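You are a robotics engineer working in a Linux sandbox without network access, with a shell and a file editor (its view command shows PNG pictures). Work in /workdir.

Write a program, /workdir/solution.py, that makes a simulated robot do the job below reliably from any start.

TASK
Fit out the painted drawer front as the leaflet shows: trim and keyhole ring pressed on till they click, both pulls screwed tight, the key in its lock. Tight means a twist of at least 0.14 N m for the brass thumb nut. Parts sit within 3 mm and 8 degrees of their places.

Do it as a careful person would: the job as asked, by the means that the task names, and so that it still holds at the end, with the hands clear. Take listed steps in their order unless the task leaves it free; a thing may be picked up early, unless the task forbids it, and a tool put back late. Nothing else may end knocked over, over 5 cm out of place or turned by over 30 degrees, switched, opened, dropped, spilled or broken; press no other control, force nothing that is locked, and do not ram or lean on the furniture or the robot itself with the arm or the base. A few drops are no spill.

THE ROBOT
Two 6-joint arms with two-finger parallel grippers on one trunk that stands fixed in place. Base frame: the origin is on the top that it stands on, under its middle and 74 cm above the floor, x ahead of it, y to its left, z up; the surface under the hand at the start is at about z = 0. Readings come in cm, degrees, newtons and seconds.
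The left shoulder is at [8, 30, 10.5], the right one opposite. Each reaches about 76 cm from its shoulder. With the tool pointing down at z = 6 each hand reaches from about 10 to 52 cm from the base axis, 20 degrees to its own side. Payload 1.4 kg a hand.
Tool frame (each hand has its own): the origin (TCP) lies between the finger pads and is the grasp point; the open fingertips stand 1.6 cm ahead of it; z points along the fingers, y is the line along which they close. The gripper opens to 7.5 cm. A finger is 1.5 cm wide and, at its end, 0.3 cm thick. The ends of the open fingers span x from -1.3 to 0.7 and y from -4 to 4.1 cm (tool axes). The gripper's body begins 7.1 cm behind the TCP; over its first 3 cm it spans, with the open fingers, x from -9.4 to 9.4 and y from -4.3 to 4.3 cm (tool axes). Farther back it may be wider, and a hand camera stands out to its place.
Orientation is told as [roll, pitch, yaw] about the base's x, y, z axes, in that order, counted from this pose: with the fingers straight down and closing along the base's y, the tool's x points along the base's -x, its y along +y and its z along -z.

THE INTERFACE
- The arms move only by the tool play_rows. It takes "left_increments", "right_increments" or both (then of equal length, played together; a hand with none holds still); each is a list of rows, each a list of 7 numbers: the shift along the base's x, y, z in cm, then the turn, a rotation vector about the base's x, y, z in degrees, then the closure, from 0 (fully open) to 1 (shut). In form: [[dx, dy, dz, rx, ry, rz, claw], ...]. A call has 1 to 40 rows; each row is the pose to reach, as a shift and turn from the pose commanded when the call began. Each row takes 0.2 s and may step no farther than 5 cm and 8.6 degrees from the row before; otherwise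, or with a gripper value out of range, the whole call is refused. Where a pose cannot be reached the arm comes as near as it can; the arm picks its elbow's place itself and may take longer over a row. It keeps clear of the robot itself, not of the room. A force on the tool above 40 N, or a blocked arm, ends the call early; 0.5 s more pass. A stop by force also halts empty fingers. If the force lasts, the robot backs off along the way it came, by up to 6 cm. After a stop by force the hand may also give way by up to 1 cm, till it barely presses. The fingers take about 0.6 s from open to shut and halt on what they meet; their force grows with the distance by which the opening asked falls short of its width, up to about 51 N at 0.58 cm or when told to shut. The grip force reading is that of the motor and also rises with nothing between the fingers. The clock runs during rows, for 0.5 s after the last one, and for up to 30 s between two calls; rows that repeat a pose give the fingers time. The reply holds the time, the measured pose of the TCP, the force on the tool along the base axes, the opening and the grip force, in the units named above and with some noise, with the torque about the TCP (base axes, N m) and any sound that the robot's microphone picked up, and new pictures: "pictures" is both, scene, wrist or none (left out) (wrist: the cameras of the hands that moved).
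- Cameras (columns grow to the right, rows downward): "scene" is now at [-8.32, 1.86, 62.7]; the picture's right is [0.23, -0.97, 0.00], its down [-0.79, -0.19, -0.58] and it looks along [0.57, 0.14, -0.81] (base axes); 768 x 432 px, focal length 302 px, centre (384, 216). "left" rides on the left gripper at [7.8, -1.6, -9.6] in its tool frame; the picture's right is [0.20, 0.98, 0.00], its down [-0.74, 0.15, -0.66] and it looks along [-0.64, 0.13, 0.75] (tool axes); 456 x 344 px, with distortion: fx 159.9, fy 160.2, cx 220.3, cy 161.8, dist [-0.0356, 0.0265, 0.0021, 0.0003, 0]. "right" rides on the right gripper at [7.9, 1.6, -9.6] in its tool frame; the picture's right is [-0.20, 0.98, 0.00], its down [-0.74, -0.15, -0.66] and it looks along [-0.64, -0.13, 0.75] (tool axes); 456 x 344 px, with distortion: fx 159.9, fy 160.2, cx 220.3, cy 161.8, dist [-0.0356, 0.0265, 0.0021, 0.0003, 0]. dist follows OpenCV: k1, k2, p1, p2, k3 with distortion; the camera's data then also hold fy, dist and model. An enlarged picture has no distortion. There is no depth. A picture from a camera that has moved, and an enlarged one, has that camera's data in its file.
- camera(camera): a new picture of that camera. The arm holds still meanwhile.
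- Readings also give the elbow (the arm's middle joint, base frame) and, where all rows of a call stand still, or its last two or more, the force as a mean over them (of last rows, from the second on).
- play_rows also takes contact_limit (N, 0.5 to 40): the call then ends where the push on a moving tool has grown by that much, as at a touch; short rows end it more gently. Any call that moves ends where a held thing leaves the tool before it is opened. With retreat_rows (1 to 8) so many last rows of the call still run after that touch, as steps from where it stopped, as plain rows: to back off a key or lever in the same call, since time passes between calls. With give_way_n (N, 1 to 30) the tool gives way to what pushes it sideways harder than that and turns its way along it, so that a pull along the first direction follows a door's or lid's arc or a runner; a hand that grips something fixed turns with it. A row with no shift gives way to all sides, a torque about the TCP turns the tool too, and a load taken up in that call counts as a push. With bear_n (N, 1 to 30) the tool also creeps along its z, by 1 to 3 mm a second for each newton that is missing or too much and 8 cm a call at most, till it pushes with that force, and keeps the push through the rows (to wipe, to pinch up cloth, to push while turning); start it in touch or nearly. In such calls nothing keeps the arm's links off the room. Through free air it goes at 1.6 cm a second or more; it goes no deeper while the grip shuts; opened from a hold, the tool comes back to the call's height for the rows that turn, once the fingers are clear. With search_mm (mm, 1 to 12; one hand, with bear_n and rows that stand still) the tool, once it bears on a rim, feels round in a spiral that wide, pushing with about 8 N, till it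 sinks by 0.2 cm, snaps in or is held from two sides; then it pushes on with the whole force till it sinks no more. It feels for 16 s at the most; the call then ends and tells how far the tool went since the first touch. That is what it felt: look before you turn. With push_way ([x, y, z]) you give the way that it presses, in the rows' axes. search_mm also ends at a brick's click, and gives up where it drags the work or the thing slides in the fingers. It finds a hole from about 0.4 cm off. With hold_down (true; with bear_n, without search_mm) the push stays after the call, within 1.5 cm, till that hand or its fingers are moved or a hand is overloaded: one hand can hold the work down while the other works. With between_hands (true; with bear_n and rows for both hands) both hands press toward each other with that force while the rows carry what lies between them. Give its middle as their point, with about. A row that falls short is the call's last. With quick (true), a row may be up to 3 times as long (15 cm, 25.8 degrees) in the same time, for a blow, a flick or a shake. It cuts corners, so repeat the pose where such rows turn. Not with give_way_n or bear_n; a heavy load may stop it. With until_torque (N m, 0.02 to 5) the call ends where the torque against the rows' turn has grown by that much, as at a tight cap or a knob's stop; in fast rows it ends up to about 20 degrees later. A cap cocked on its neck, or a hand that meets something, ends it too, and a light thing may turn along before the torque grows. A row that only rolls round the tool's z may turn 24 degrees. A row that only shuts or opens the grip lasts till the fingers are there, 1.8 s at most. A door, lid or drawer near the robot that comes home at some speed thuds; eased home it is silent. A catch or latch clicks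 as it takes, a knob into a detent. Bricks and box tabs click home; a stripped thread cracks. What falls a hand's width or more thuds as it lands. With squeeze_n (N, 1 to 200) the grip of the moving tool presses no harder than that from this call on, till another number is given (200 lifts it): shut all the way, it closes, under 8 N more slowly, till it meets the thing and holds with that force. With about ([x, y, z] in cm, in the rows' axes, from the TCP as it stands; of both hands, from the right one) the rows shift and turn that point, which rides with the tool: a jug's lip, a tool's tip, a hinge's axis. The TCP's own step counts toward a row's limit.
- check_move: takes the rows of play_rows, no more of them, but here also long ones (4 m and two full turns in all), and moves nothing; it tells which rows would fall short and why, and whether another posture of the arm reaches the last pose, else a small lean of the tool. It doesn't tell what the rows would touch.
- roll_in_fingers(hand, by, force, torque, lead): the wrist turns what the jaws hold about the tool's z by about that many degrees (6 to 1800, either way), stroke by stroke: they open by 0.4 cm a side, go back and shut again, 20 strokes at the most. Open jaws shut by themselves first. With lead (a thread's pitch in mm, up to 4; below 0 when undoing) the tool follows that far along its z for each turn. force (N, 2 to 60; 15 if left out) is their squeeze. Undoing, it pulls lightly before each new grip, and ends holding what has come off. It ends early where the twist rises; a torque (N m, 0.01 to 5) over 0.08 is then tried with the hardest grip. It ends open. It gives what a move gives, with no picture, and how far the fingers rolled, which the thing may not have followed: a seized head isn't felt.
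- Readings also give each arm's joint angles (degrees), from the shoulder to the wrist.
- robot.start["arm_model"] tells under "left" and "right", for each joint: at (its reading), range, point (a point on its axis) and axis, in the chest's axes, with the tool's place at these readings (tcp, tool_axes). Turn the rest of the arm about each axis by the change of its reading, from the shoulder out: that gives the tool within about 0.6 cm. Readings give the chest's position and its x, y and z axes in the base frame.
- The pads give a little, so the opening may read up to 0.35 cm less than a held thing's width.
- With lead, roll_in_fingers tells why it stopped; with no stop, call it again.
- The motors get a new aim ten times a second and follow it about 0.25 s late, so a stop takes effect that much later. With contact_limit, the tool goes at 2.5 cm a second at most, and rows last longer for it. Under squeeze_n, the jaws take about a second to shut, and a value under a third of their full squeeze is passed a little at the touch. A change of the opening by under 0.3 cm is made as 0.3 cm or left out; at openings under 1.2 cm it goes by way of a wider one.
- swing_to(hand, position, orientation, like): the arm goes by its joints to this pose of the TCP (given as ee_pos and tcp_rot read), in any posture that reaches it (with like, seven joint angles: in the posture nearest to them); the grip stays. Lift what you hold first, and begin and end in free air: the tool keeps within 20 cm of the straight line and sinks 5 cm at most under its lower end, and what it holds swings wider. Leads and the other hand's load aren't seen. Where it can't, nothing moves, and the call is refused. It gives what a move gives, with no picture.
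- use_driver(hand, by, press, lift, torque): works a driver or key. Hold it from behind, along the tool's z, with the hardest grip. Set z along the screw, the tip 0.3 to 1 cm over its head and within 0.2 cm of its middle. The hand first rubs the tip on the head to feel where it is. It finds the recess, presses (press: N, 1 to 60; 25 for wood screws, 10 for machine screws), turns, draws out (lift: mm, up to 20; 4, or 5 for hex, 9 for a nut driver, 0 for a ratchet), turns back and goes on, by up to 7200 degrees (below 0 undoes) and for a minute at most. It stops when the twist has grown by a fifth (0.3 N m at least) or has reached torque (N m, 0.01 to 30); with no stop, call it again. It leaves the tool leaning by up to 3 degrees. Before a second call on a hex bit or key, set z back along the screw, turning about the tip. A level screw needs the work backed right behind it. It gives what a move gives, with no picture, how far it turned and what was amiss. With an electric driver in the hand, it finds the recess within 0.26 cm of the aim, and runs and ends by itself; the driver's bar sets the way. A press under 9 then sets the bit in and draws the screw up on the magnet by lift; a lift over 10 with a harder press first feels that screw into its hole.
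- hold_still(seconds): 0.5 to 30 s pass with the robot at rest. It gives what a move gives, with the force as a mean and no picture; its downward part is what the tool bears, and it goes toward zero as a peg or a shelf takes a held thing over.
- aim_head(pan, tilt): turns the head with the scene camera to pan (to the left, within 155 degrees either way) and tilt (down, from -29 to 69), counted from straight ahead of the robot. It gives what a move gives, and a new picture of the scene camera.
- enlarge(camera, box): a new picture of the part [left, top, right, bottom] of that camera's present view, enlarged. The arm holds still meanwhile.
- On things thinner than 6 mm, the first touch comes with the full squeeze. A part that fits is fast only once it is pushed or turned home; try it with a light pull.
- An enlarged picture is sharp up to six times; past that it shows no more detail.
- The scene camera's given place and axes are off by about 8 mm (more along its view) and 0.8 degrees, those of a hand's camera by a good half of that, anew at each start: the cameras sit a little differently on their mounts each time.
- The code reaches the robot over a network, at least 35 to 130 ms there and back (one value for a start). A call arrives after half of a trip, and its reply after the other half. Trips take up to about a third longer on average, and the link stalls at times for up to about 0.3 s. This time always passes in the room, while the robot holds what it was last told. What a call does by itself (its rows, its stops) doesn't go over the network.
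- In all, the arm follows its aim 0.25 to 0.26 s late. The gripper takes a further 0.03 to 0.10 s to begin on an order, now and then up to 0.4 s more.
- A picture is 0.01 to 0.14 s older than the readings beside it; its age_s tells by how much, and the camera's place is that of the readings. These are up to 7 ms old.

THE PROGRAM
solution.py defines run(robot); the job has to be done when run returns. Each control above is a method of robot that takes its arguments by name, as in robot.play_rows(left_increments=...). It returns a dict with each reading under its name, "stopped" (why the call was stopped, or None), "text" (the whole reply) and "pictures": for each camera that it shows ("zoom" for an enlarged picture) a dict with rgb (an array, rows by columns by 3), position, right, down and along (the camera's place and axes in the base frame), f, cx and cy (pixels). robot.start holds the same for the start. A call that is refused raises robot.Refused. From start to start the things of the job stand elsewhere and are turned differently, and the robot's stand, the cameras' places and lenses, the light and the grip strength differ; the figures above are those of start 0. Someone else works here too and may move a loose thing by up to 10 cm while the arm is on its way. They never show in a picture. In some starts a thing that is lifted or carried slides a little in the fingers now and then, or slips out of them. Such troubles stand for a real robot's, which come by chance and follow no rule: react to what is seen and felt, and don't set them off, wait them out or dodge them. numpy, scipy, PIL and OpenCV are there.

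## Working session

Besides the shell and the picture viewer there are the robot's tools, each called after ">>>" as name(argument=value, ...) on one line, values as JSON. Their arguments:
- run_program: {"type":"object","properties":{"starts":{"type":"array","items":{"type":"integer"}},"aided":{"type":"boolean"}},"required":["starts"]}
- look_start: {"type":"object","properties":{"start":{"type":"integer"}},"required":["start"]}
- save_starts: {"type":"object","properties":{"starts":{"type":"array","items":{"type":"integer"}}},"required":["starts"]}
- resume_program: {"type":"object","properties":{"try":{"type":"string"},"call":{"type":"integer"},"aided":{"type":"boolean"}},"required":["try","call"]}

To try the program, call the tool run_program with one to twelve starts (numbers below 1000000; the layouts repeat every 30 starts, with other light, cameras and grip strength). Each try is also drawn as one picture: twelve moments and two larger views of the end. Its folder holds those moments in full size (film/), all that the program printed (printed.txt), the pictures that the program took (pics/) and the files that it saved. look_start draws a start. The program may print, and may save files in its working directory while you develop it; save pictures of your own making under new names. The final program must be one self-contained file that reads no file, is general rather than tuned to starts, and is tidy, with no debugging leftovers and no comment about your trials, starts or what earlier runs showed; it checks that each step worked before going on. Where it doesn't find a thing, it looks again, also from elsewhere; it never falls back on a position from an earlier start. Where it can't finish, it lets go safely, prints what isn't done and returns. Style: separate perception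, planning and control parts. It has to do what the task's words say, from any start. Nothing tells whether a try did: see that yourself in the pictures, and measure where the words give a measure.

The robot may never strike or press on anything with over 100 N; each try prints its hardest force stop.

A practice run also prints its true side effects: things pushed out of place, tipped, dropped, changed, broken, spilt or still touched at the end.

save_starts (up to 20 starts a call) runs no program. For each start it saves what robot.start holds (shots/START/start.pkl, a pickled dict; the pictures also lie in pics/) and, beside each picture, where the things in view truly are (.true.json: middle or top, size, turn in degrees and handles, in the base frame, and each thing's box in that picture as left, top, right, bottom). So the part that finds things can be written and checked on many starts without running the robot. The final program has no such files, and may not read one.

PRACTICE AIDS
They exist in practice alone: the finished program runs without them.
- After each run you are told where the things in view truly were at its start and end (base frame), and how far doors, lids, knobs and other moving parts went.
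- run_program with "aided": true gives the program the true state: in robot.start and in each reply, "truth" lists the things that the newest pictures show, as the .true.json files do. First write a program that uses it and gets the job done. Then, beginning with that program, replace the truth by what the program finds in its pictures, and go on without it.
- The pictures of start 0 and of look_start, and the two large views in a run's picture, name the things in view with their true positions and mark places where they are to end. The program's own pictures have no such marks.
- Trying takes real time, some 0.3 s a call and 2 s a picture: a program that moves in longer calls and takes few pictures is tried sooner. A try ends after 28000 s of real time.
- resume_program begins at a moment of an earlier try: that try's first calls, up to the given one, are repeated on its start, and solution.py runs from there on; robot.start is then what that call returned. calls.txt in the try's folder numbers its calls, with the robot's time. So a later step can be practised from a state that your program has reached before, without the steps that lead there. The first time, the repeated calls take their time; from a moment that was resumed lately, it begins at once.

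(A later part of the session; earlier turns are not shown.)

```bash
cd /workdir; cat src/p60*.py src/p65*.py
```

```text
# ======================================================================================
# Planning: clearance, routes and grasps
# ======================================================================================

def finger_samples():
    """Points on the faces of the finger on the +y side, with the jaws shut."""
    sections = np.array([FINGER_TIP, FINGER_WAIST, FINGER_ROOT])
    sections[0, :, 2] = FINGERTIP
    sections = np.vstack([np.linspace(sections[0], sections[1], 8), np.linspace(sections[1], sections[2], 4)[1:]])
    return np.vstack([np.linspace(section[:2], section[2:], 5).reshape(-1, 3) for section in sections])


def housing_samples():
    """Points on the gripper's carriages, its motors and its camera."""
    def grid(*ranges):
        return np.array(list(itertools.product(*(np.linspace(*r) for r in ranges))))
    motors = np.vstack([at_height(circle(3.2, (-4.4, 0), 8), z) for z in (-11, -15, -19)])
    return np.vstack([grid((-8, 0.7, 5), (-5.5, 5.5, 7), (-7, -7, 1)), grid((2, 9.4, 5), (-3, 3, 4), (-11, -8.2, 2)), motors])


FINGER_SAMPLES, HOUSING_SAMPLES = finger_samples(), housing_samples()
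PAD = np.array([-0.05, 0, FINGERTIP - 0.4])
LEAVING_PLAY = 0.8


def both_fingers(gap):
    finger = FINGER_SAMPLES + [0, gap / 2, 0]
    return np.vstack([finger, finger * [1, -1, 1]])


def tool_axes(yaw, lean=0.0):
    """The fingers turned about z from straight down, and leaning about the line along which they close."""
    return rotation(yaw * Z_AXIS) @ rotation(lean * Y_AXIS) @ FINGERS_DOWN


def distance_to_segment(points, start, end):
    run = end - start
    share = np.clip(((points - start) * run).sum(axis=-1) / (run * run).sum(axis=-1), 0, 1)
    return np.linalg.norm(points - start - share[..., None] * run, axis=-1)


def shortfall(room, wanted, scale):
    return np.clip((wanted - room) / scale, 0, 1)


class Workspace:
    """Where one arm can hold its gripper, given the rest of the robot and the things on the table.

    The rest of the robot is a list of limbs (start, end, radius).
    """
    HOVER = 3.0

    def __init__(self, errors, others, relief, clutter):
        self.errors, self.linkage, self.others = errors, errors.linkage, others
        self.relief, self.clutter = relief, clutter

    def room_to_robot(self, poses, angles):
        points = carry_points(poses, np.vstack([HOUSING_SAMPLES[::2], both_fingers(4)[::40]]))
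        shoulders, elbows = (joint[..., None, :] for joint in self.linkage.upper_arms(angles))
        limbs = [(shoulders, elbows, LIMB_RADIUS), self.linkage.limbs(self.linkage.rest)[0], *self.others]
        return np.min([distance_to_segment(points, start, end).min(axis=-1) - radius for start, end, radius in limbs], axis=0)

    def costs(self, poses, gap):
        """How ill each pose suits the tool with that opening; infinite where it can't be taken."""
        costs = np.full(len(poses), np.inf)
        upright = np.flatnonzero((np.abs(poses[:, 2, 1]) < 0.26) & (poses[:, 2, 2] < -0.55))
        angles = self.errors.angles_for(poses[upright])
        above = self.errors.angles_for(make_pose(position=self.HOVER * Z_AXIS) @ poses[upright])
        slack = np.minimum(self.linkage.slack(angles), self.linkage.slack(above) + 2)
        reachable = np.flatnonzero(slack > 0)
        for some in np.array_split(reachable, len(reachable) // 500 + 1):
            costs[upright[some]] = self.prices(poses[upright[some]], angles[some], gap) + shortfall(slack[some], 6, 6)
        return costs

    def prices(self, poses, angles, gap):
        fingers, housing = carry_points(poses, both_fingers(gap)), carry_points(poses, HOUSING_SAMPLES)
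        finger_room, housing_room = self.relief.clearance(fingers), self.relief.clearance(housing, 1.05)
        robot_room = self.room_to_robot(poses, angles)
        lean = np.degrees(np.arccos(np.clip(-poses[:, 2, 2], -1, 1)))
        prices = (15 * shortfall(finger_room, 0.1, 0.1) + 30 * shortfall(finger_room, 0, 0.6)
                  + 3 * shortfall(self.relief.clearance(fingers, 0.15), 0.1, 0.1)
                  + shortfall(self.relief.clearance(fingers, 0.45), 0.1, 0.3)
                  + 10 * shortfall(housing_room, 1.2, 0.8) + 10 * shortfall(robot_room, 2.5, 2)
                  + 8 * shortfall(self.clutter.clearance(housing, 1.05), 1.5, 3)
                  + (lean / 20) ** 2 + 20 * np.abs(poses[:, 2, 1]) + 0.3 * (angles[:, 5] / 100) ** 2)
        return np.where((housing_room > 0) & (robot_room > 0), prices, np.inf)

    def vantage(self, places, aim, yaws):
        """The cost and the pose of the best way to have one of the places at the point `aim` of the tool's frame."""
        axes = [tool_axes(yaw, lean) for yaw in yaws for lean in range(-40, 41, 10)]
        poses = np.array([make_pose(turn, place - turn @ aim) for place in places for turn in axes])
        costs = self.costs(poses, OPEN_GAP) + np.repeat(0.1 * np.arange(len(places)), len(axes))
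        return costs.min(), poses[costs.argmin()]

    def stroke(self, tool, centre):
        """The first pose and the angle of the longest clockwise turn that the tool can make about an upright axis."""
        poses = np.array([turned_about(tool, centre, -turn) for turn in range(0, 720, 6)])
        angles = self.errors.angles_for(poses)
        free = (self.linkage.slack(angles) > 0) & (self.room_to_robot(poses, angles) > 2)
        longest = max(np.split(poses, np.flatnonzero(~free)), key=len)
        return longest[min(1, len(longest) - 1)], 6 * max(len(longest) - 2, 0)

    def lifted(self, angles, level):
        """The angles with the tool raised to the level, leaning outward as far as its reach demands."""
        pose = self.errors.true_pose(angles)
        if pose[2, 3] >= level:
            return angles
        hinge = self.linkage.chain(angles)[2][1]
        poses = np.array([nudged(pose, np.r_[0, 0, level - pose[2, 3], -lean * hinge]) for lean in range(0, 45, 3)])
        options = self.errors.angles_for(poses)
        slack = self.linkage.slack(options)
        if slack.max() < -2:
            return angles - [0, 1.2 * (level - pose[2, 3]), 0, 0, 0, 0]
        return options[np.argmax(np.minimum(slack, 0))]

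    def route(self, start, goal, load):
        """Sets of angles that lead up, across and down to the goal; the load is points that ride with the tool."""
        options = []
        for level in (-2, 2, 4, 6, 8, 10, 13, 16, 20):
            nodes = [self.lifted(start, level), self.lifted(goal, level)]
            poses = np.array([self.errors.true_pose(angles) for angles in np.linspace(*nodes, 24)])
            points = carry_points(poses, np.vstack([HOUSING_SAMPLES, load]))
            rooms = self.clutter.clearance(points, 1.05)
            wanted = min(1.5, rooms[0], rooms[-1])
            options.append((max(0, 1.5 - self.relief.clearance(points, 1.5).min()) + 0.3 * (wanted - min(wanted, rooms.min())), nodes))
            if options[-1][0] == 0:
                break
        return min(options, key=lambda option: option[0])[1] + [goal]


@dataclass
class Move:
    """One carry: a hand takes a part that lies at the source, with the grasp, and brings it to the goal."""
    side: str
    source: np.ndarray
    grasp: np.ndarray    # the tool's pose in the part's frame
    width: float
    goal: np.ndarray
    seat: np.ndarray     # None where the goal is only a stop for a new grasp
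    cost: float

    def tool(self):
        return self.source @ self.grasp

    def resembles(self, other):
        step = step_between(self.tool(), other.tool())
        return self.side == other.side and np.linalg.norm(step[:3]) < 1.2 and np.linalg.norm(step[3:]) < 17


def grasps_of(kind):
    """The tool's poses in the part's frame, the part's width between the fingers in each, and what each costs."""
    leans = np.arange(-172.5, 181, 7.5) if len(kind.rests) > 1 else np.arange(-45, 46, 7.5)
    grasps = []
    for point, yaws, width, cost in kind.pinches:
        for yaw, lean in itertools.product(yaws, leans):
            axes = tool_axes(yaw, lean)
            pose = make_pose(axes, point - axes @ PAD)
            if abs(lean) <= 45:
                pose = raised(pose, max(0, kind.floor - apply(pose, FINGER_SAMPLES)[:, 2].min()))
            grasps += [(pose, width, cost), (pose @ flat_pose(0, 0, -0.36), width, cost + 5)]
    return map(np.array, zip(*grasps))


class MovePlanner:
    """Plans how a part gets to a seat: in one carry or, where no grasp suits both ends, by way of stops."""
    STOP_COST, DIRECT_ENOUGH = 7.0, 9.0

    def __init__(self, kind, seats, spaces):
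        self.kind, self.spaces = kind, spaces
        self.grasps, self.widths, self.grasp_costs = grasps_of(kind)
        self.seats = [seat for seat in seats for _ in range(kind.symmetry)]
        self.goals = np.vstack([turns_of(seat, kind.symmetry) for seat in seats])
        self.seating = self.table(make_pose(position=kind.drop * Z_AXIS) @ self.goals, LEAVING_PLAY)
        if kind.fixing == "screw":
            self.seating += np.where(self.grasps[:, 2, 2] < -0.999, 0, np.inf)
            for table, space in zip(self.seating, spaces.values()):
                spans = np.array([space.stroke(seat @ make_pose(FINGERS_DOWN, 2 * Z_AXIS), seat[:3, 3])[1] for seat in seats])
                table += np.repeat(np.where(spans > 90, 1000 / (spans + 1) - 4, np.inf), kind.symmetry)[:, None]
        unavoidable = (self.seating + self.grasp_costs).min(axis=(0, 2)).reshape(len(seats), -1).min(axis=1)
        self.seating -= np.repeat(np.nan_to_num(unavoidable, posinf=0), kind.symmetry)[:, None]

    def table(self, poses, play):
        """The cost for each arm of holding the part in each of the poses with each grasp."""
        costs = np.empty((len(self.spaces), len(poses), len(self.grasps)))
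        for width in np.unique(self.widths):
            some = self.widths == width
            tools = (poses[:, None] @ self.grasps[some]).reshape(-1, 4, 4)
            for table, space in zip(costs, self.spaces.values()):
                table[:, some] = space.costs(tools, width + play).reshape(len(poses), -1)
        return costs

    def taking(self, pose):
        return self.table(turns_of(pose, self.kind.spins), self.kind.play) + self.grasp_costs

    def spots(self):
        """Free places in easy reach of the one arm, of the other and of both."""
        spaces = list(self.spaces.values())
        spots = spaces[0].relief.flat_spots(min(self.kind.shape.radius, 6) + 1.8)
        spots = spots[spaces[0].clutter.height(spots, 6.0) == TABLE_LEVEL] if len(spots) else spots
        reaches = np.array([np.linalg.norm(spots[:, :2] - space.linkage.points[0, :2], axis=1) for space in spaces])
        chosen = []
        for misfit in (*np.abs(reaches - 33), *[reaches.max(axis=0) + np.maximum(36 - reaches.min(axis=0), 0)] * 2):
            apart = [spot for spot in spots[np.argsort(misfit)] if all(np.linalg.norm(spot - other) > 7 for other in chosen)]
            chosen += apart[:1]
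        return chosen

    def lying(self, spot, yaw, tilt):
        axes, shape = rotation(yaw * Z_AXIS) @ rotation(tilt * Y_AXIS), self.kind.shape
        middle = axes @ (shape.low + shape.high) / 2
        return make_pose(axes, spot - [middle[0], middle[1], (shape.points @ axes[2]).min() - 0.1])

    def ways_to_stop(self):
        """Poses in which the part may come to rest, each with the poses in which to let it go."""
        kind, yaws = self.kind, range(0, 360, 30)
        for spot, tilt in itertools.product(self.spots(), kind.stops):
            if tilt == 0 and kind.spins > 1:
                tilts = np.arange(-kind.rights, kind.rights + 1, 7.5)
                yield self.lying(spot, 0, 0), np.array([self.lying(spot, *turn) for turn in itertools.product(yaws, tilts)])
            else:
                for pose in (self.lying(spot, yaw, tilt) for yaw in yaws):
                    yield pose, pose[None]

    def stopping(self):
        """Poses in which to let go on the way, and for each arm and grasp the cost of that and of all that follows."""
        stops = list(self.ways_to_stop())
        if not stops:
            return self.goals[:0], self.seating[:, :0]
        taking = np.array([self.taking(rest).min(axis=1) for rest, _ in stops])
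        releases = np.vstack([poses for _, poses in stops])
        stop_of = np.repeat(np.arange(len(stops)), [len(poses) for _, poses in stops])
        leaving = self.table(releases, LEAVING_PLAY) + self.STOP_COST + (np.arccos(releases[:, 2, 2]) % (np.pi / 2))[:, None]
        onward = self.seating.min(axis=1)
        for _ in range(3):
            costs = leaving + (taking + onward).min(axis=(1, 2))[stop_of, None]
            onward = np.minimum(onward, costs.min(axis=1))
        return releases, costs

    def best(self, pose, hands):
        """The first carry of the best way from this pose; `hands` tells by side where the tools are now."""
        sources = turns_of(pose, self.kind.spins)
        taking = self.taking(pose)
        for costs, side in zip(taking, self.spaces):
            changes = sources[:, None] @ self.grasps - hands[side]
            ways = np.linalg.norm(changes[..., :2, 3], axis=2)
            costs += 0.25 * np.linalg.norm(changes[..., :3, :3], axis=(2, 3)) + 0.02 * ways + 0.4 * np.minimum(ways, 2.5)
        changes = self.goals - pose
        swing = np.linalg.norm(changes[:, :3, 1], axis=1) * max(self.kind.shape.radius - 5, 0)
        goals, leaving = self.goals, self.seating + (0.5 * swing + 0.03 * np.linalg.norm(changes[:, :3, 3], axis=1))[:, None]
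        if (taking.min(axis=1) + leaving.min(axis=1)).min() > self.DIRECT_ENOUGH:
            goals, leaving = np.vstack([goals, self.stopping[0]]), np.hstack([leaving, self.stopping[1]])
        totals = taking.min(axis=1) + leaving.min(axis=1)
        arm, grasp = np.unravel_index(totals.argmin(), totals.shape)
        goal = leaving[arm, :, grasp].argmin()
        return Move(list(self.spaces)[arm], sources[taking[arm, :, grasp].argmin()], self.grasps[grasp], self.widths[grasp],
                    goals[goal], self.seats[goal] if goal < len(self.seats) else None, totals.min())


# ======================================================================================
# Control: the robot's cameras and arms
# ======================================================================================

class Setback(Exception):
    """A step hasn't worked, but may be tried again."""


def camera_pose(picture):
    axes = np.transpose([picture["right"], picture["down"], picture["along"]])
    return make_pose(Rotation.from_matrix(axes).as_matrix(), picture["position"])


def view_of(picture, pose):
    return View(picture["rgb"], picture["f"], (picture["cx"], picture["cy"]), pose)


class Link:
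    """The robot's controls, its latest readings, and whether the last part pressed on has clicked."""

    def __init__(self, robot):
        self.robot, self.start, self.readings = robot, robot.start, robot.start
        self.base = np.eye(4)
        self.clicked = False

    def call(self, control, **arguments):
        try:
            reply = getattr(self.robot, control)(**arguments)
        except self.robot.Refused as refusal:
            raise Setback(f"the robot refused {control}: {refusal}") from refusal
        if "left_ee_pos" in reply:
            self.readings = reply
        for sound in re.findall("snap|click|pop", reply.get("heard") or ""):
            self.clicked = sound != "pop"
        return reply

    def picture(self, camera, low, high):
        return self.call("enlarge", camera=camera, box=[round(float(value)) for value in (*low, *high)])["pictures"]["zoom"]

    def mosaic(self, camera, lens, low, high, zoom):
        """A window of the view `lens`, put together from enlarged pictures."""
        tile = lens.size / zoom
        counts = np.ceil((high - low) / tile - 0.05).astype(int)
        lasts = np.maximum(high - tile, 0)
        focal, centre = zoom * lens.focal, zoom * (lens.centre - low)
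        rgb = np.zeros((*(zoom * (high - low))[::-1], 3), np.uint8)
        covered = np.zeros(rgb.shape[:2], np.uint8)
        for corner in itertools.product(*map(np.linspace, np.minimum(low, lasts), lasts, counts)):
            picture = self.picture(camera, corner, corner + tile)
            scale = focal / picture["f"]
            warp = np.c_[scale * np.eye(2), centre - 0.5 - scale * (np.array([picture["cx"], picture["cy"]]) - 0.5)]
            inside = cv2.warpAffine(np.ones(picture["rgb"].shape[:2], np.uint8), warp, covered.shape[::-1])
            pixels = cv2.warpAffine(picture["rgb"], warp, covered.shape[::-1], flags=cv2.INTER_CUBIC, borderMode=cv2.BORDER_REPLICATE)
            fresh = (inside > 0) | (cv2.dilate(inside, np.ones((25, 25))) > covered)
            rgb[fresh] = pixels[fresh]
            covered |= inside
        return View(rgb, focal, centre, lens.pose)


class Head:
    TILT = 56

    def __init__(self, link):
        self.link = link

    def aim(self, pan):
        picture = self.link.call("aim_head", pan=float(pan), tilt=self.TILT)["pictures"]["scene"]
        return view_of(picture, self.link.base @ camera_pose(picture))

    def find_kit(self):
        """The kit's pose in the base frame."""
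        picture = self.link.start["pictures"]["scene"]
        fits = []
        for view in itertools.chain([view_of(picture, camera_pose(picture))], map(self.aim, (0, 30, -30, 60, -60))):
            fits.append(find_kit(view))
            if fits[-1].match > 0.6:
                break
        best = max(fits, key=lambda fit: fit.match)
        if best.match < 0.35:
            raise Setback("the drawer front isn't in sight")
        return flat_pose(*best.pose[:2, 3], -TABLE_LEVEL, yaw_of(best.pose))

    def overview(self, scenery, robot):
        """An enlarged view of the kit and the table round it, in the kit frame."""
        x, y, _ = inverse(self.link.base)[:3, 3]
        lens = self.aim(np.degrees(np.arctan2(y, x + 8)))
        view = self.link.mosaic("scene", lens, *lens.window(at_height(rectangle(26, 52, (6, 0)), TABLE_LEVEL), 0), 3)
        for coarse in (view.halved(), view):
            fit = fit_shape([coarse], scenery, np.eye(4), spread(0.8, 0.8), 14, in_front=robot, enough=0.6)
            view.pose = inverse(fit.pose) @ view.pose
        return view
```

```bash
cd /workdir; cat src/p70*.py src/p90*.py
```

```text
class Arm:
    """One arm with its gripper and camera. Poses and steps are given in the kit frame."""
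    ROW_SHIFT, ROW_TURN, ROW_JOINTS = 3.0, 7.0, 5.0
    STIFFNESS = 7.0

    def __init__(self, link, side):
        self.link, self.side = link, side
        chest = make_pose(np.transpose(link.start["chest axes"]), link.start["chest position"])
        self.linkage = Linkage(link.start["arm_model"][side], link.base @ chest)
        self.errors = ArmErrors(self.linkage, self.angles())
        self.reading = self.read_pose(link.start)
        picture = link.start["pictures"][side]
        self.lens = view_of(picture, np.eye(4))
        self.mount = self.given_mount = inverse(self.reading) @ link.base @ camera_pose(picture)
        self.opening = min(self.gap(), OPEN_GAP)
        self.strain = np.zeros(3)    # how far the command lies beyond what the tool touches

    def read(self, name):
        return self.link.readings[f"{self.side}_{name}"]

    def read_pose(self, readings):
        axes = Rotation.from_euler("xyz", readings[f"{self.side}_tcp_rot"], degrees=True).as_matrix() @ FINGERS_DOWN
        return self.link.base @ make_pose(axes, readings[f"{self.side}_ee_pos"])

    def angles(self):
        return np.array(self.read("joint angles"))[JOINTS]

    def gap(self):
        return self.read("finger_gap")

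    def push(self):
        """The force with which the tool bears down."""
        return self.read("contact_force")[2]

    def pose(self):
        """Where the tool is believed to be."""
        return self.errors.correction(self.angles()) @ self.reading

    def play(self, steps, openings=None, **options):
        """Plays steps from the commanded pose as rows; tells why they ended early, if they did."""
        to_base = self.link.base[:3, :3]
        openings = [self.opening] * len(steps) if openings is None else openings
        rows = [np.r_[step[:3] @ to_base, step[3:] @ to_base, np.clip(1 - opening / OPEN_GAP, 0, 1)].tolist()
                for step, opening in zip(steps, openings)]
        aim = self.reading[:3, 3] + self.strain + steps[-1][:3]
        reply = self.link.call("play_rows", **{f"{self.side}_increments": rows}, **options)
        self.reading, self.opening = self.read_pose(reply), openings[-1]
        self.errors.follow(self.angles())
        self.strain = np.zeros(3) if reply["stopped"] else aim - self.reading[:3, 3]
        return reply["stopped"]

    def shift(self, step, pace=1.0):
        """Moves along a straight line by the step."""
        share = max(np.linalg.norm(step[:3]) / self.ROW_SHIFT, np.linalg.norm(step[3:]) / self.ROW_TURN) / pace
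        count = int(np.clip(np.ceil(share), 1, 40))
        stopped = self.play([step * (row + 1) / count for row in range(count)])
        if stopped:
            raise Setback(stopped)

    def rise(self, height, pace=0.4):
        self.shift(np.r_[height * Z_AXIS, 0, 0, 0], pace)

    def step_to(self, pose):
        return step_between(self.reading, self.errors.reading_for(pose))

    def glide(self, pose, pace=0.4, tolerance=np.inf):
        """Moves through free air along a straight line, and makes up for what the arm then lacks."""
        for _ in range(3):
            self.shift(self.step_to(pose), pace)
            self.strain = np.zeros(3)
            if np.linalg.norm(self.step_to(pose)[:3]) < tolerance:
                break

    def swing(self, waypoints):
        """Moves through free air by the joints, through the given sets of angles."""
        poses = [self.linkage.pose(self.angles())]
        for start, end in zip([self.angles(), *waypoints], waypoints):
            for count in itertools.count(int(np.ceil(np.abs(end - start).max() / self.ROW_JOINTS))):
                leg = [self.linkage.pose(angles) for angles in np.linspace(start, end, count + 1)]
                steps = np.reshape([step_between(a, b) for a, b in zip(leg, leg[1:])], (-1, 2, 3))
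                if np.all(np.linalg.norm(steps, axis=2) <= [self.ROW_SHIFT, self.ROW_TURN]):
                    break
            poses += leg[1:]
        for first in range(0, len(poses) - 1, 40):
            stopped = self.play([step_between(poses[first], pose) for pose in poses[first + 1:first + 41]])
            self.strain = np.zeros(3)
            if stopped:
                raise Setback(stopped)

    def roll(self, poses, opening, **options):
        """Goes to the first pose, sets the fingers there and turns through the others."""
        steps = [self.step_to(pose) for pose in poses]
        return self.play([steps[0]] * 2 + steps, [self.opening] + [opening] * (len(steps) + 1), **options)

    def set_gap(self, opening):
        self.play([np.zeros(6)] * 2, [opening] * 2)

    def press(self, force):
        """Bears down harder step by step, up to the force or until something clicks."""
        for _ in range(12):
            lacking, depth = force - self.push(), -self.strain[2]
            if self.link.clicked or lacking < 1.5 or depth > 7:
                break
            stiffness = max(self.STIFFNESS, self.push() / max(depth, 0.5))
            self.play([-min(lacking, 7) / stiffness * share * np.r_[Z_AXIS, 0, 0, 0] for share in (0.5, 1)])

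    def wriggle(self, depth):
        """Goes down in small circles, so that a snug fit finds its way."""
        shares = np.linspace(0, 1, 13)[1:]
        circles = 0.35 * np.minimum(1, 3 * np.sin(np.pi * shares)) * np.exp(4j * np.pi * shares)
        self.play([np.array([point.real, point.imag, -depth * share, 0, 0, 0]) for point, share in zip(circles, shares)])

    def feel_for_hole(self, force=8):
        """Rubs what is held over a rim until it sinks."""
        self.play([np.zeros(6)] * 4, bear_n=force, search_mm=4, push_way=[0, 0, -1])
        self.strain = -Z_AXIS * np.clip(self.push(), 0, 2 * force) / self.STIFFNESS

    def relieve(self):
        """Takes the command back to where the tool is."""
        if np.linalg.norm(self.strain) > 0.2:
            self.shift(np.r_[-self.strain, 0, 0, 0], 0.4)
        self.strain = np.zeros(3)

    def view(self, points=None):
        """A picture of all that the camera sees, or an enlarged one of some points."""
        low, high = np.zeros(2), self.lens.size
        if points is not None:
            first, last = self.lens.window(apply(inverse(self.pose() @ self.mount), points), 12)
            extent = high * max(1 / 6, *((last - first) / high))
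            low = np.clip((first + last - extent) / 2, 0, high - extent)
            high = low + extent
        picture = self.link.picture(self.side, low, high)
        self.reading = self.link.base @ camera_pose(picture) @ inverse(self.given_mount)
        return view_of(picture, self.pose() @ self.mount)

    def detailed_view(self):
        view = self.link.mosaic(self.side, self.lens, np.zeros(2, int), self.lens.size, 2)
        view.pose = self.pose() @ self.mount
        return view

    def gripper(self):
        return gripper_shape(self.gap()), self.pose()

    def locate(self, views, scenery, in_front):
        """Corrects the believed pose, and the views' poses, by fitting the fixed things to the views."""
        believed, doubt = self.pose(), self.errors.doubt()
        carry = carried_to(-believed[:3, 3])
        width = 2.5 * max(view.focal for view in views) * (np.sqrt(np.trace(doubt[:3, :3])) / 18 + 0.002)
        fit = fit_shape(views, scenery, np.eye(4), carry @ doubt @ carry.T, width, in_front=in_front, enough=0.55, tries=4)
        if fit.match < 0.4:
            return False
        back = np.linalg.inv(carry)
        self.errors.learn(step_between(believed, inverse(fit.pose) @ believed), back @ fit.covariance @ back.T)
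        for view in views:
            view.pose = inverse(fit.pose) @ view.pose
        return True

    def calibrate(self, scenery):
        """Finds where the camera sits by fitting the fingers to a picture of them."""
        tool, fingers = self.pose(), Shape(finger_pieces(self.gap()))
        view = self.view(apply(tool, fingers.points[fingers.points[:, 2] > -2] * 1.2))
        view.pose = self.mount
        doubt = spread(np.array([0.5, 0.5, 0.8]), 0.4, self.mount[:3, :3], self.mount[:3, 3])
        fit = fit_shape([view], fingers, np.eye(4), doubt, 30, [(scenery, inverse(tool))], enough=1, tries=20)
        if fit.match > 0.5:
            self.mount = inverse(fit.pose) @ self.mount
        return fit.match > 0.5


# ======================================================================================
# The job
# ======================================================================================

class Unfinished(Exception):
    """A step can't be done."""


class Job:
    ATTEMPTS = 14
    SEARCH_PLACES = [np.array([x, s * y, SHEET_LEVEL]) for x, y in
                     ((17, 41), (2, 42), (15, 28), (-12, 36), (21, 12), (-13, 12), (0, 12)) for s in SIGNS]

    def __init__(self, robot):
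        link = Link(robot)
        self.head, self.bench, self.surveyed = Head(link), Bench(), False
        link.base = inverse(self.head.find_kit())
        left, right = Arm(link, "left"), Arm(link, "right")
        mast = (*apply(link.base, [(0, 0, 0), (-3, 0, 60)]), 3.0)
        self.hands = {arm.side: Hand(arm, self.bench, [mast, *other.linkage.limbs(PARKED)])
                      for arm, other in ((left, right), (right, left))}

    def use(self, side):
        """Parks the other hand, and makes this one ready."""
        for other in self.hands.keys() - {side}:
            self.hands[other].park()
        if not self.hands[side].calibrated:
            self.hands[side].calibrate()
        return self.hands[side]

    # ---- finding parts

    def search_from_above(self):
        bodies = []
        for hand in self.hands.values():
            hand.park()
            bodies += [(limbs_shape(hand.arm.linkage.limbs(hand.arm.angles())), np.eye(4)), hand.arm.gripper()]
        finder = survey(self.bench, self.head.overview(self.bench.scenery(), bodies), bodies)
        if not self.surveyed:
            self.bench.clutter, self.surveyed = finder.clutter(), True

    def search_near(self, place):
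        ways = {side: hand.space().vantage(place[None], (0, 0, 12), range(-90, 91, 30)) for side, hand in self.hands.items()}
        side = min(ways, key=lambda side: ways[side][0] + self.hands[side].parked)
        if np.isfinite(ways[side][0]):
            hand = self.use(side)
            hand.arm.opening = OPEN_GAP
            hand.hover(ways[side][1])
            hand.look()
            hand.search()

    def searches(self):
        """Ways to look for a part: with the head, then with a hand, first near where one has gone missing."""
        for _ in range(3):
            yield self.search_from_above
            missed = self.bench.refuted[-1:]
            for place in sorted(self.SEARCH_PLACES, key=lambda place: np.linalg.norm(place - missed) if missed else 0):
                yield functools.partial(self.search_near, place)
            yield self.bench.expect_key

    def find(self, kind, searches):
        """The loose part to take next: one that is in the way on the board, else the one that was seen best."""
        while not self.bench.loose(kind):
            search = next(searches, None)
            if search is None:
                raise Unfinished(f"no {kind.name} is to be found")
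            search()
        return max(self.bench.loose(kind), key=lambda part: part.quality + within(part.middle(), BOARD_OUTLINE))

    # ---- fitting parts

    def plan(self, part):
        part.pose = self.bench.relief([part]).unsunk(part.kind.shape, part.pose)
        spaces = {side: hand.space([part]) for side, hand in self.hands.items()}
        planner = MovePlanner(part.kind, self.bench.free_seats(part.kind), spaces)
        move = planner.best(part.pose, {side: hand.arm.pose() for side, hand in self.hands.items()})
        if not np.isfinite(move.cost):
            self.bench.refute(part)
            raise Setback(f"the {part.kind.name} can't be taken where it lies")
        return move

    def approach(self, part):
        """Brings a hand over the part until a close look bears out the plan; gives the part as seen, and the plan."""
        move = None
        for _ in range(4):
            before, move = move, self.plan(part)
            if before and move.resembles(before):
                break
            hand = self.use(move.side)
            hand.arm.opening = move.width + part.kind.play
            hand.hover(move.tool(), 5)
            part = hand.examine(part)
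        return part, move

    def carry(self, part):
        """Takes the part to a seat, or to a stop on its way there; tells whether it is fitted."""
        part, move = self.approach(part)
        hand = self.hands[move.side]
        hand.take(part, move)
        if move.seat is None:
            hand.put_down(move.goal)
            return False
        part = NutTurner(hand, move.seat).run() if part.kind.fixing == "screw" else hand.fit(move.goal)
        part.pose, part.seat = move.goal, move.seat
        return True

    def recover(self):
        for hand in self.hands.values():
            fallen = None if hand.parked else hand.back_off()
            if fallen is not None:
                self.bench.refuted.append(fallen * [1, 1, 0] + 5 * Z_AXIS)
                self.search_near(fallen * [1, 1, 0])

    def fit_one(self, kind):
        searches, upset = self.searches(), False
        for _ in range(self.ATTEMPTS):
            try:
                if upset:
                    self.recover()
                upset = False
                if self.carry(self.find(kind, searches)):
                    return
            except Setback as setback:
                print(f"Setback: {setback}")
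                upset = True
        raise Unfinished(f"a {kind.name} couldn't be fitted")

    def withdraw(self):
        for hand in self.hands.values():
            for _ in range(3):
                try:
                    if hand.held or hand.arm.gap() < 3:
                        hand.back_off()
                    hand.park()
                    break
                except Setback as setback:
                    print(f"Setback: {setback}")

    def run(self):
        try:
            for kind in LEAFLET_ORDER:
                while self.bench.free_seats(kind):
                    self.fit_one(kind)
            print("The drawer front is fitted out.")
        except Unfinished as reason:
            missing = [f"{len(self.bench.free_seats(kind))} x {kind.name}" for kind in LEAFLET_ORDER if self.bench.free_seats(kind)]
            print(f"Stopped, as {reason}. Not fitted: {', '.join(missing)}.")
        self.withdraw()


def run(robot):
    try:
        job = Job(robot)
    except Setback as reason:
        print(f"Nothing is fitted, as {reason}.")
    else:
        job.run()
```

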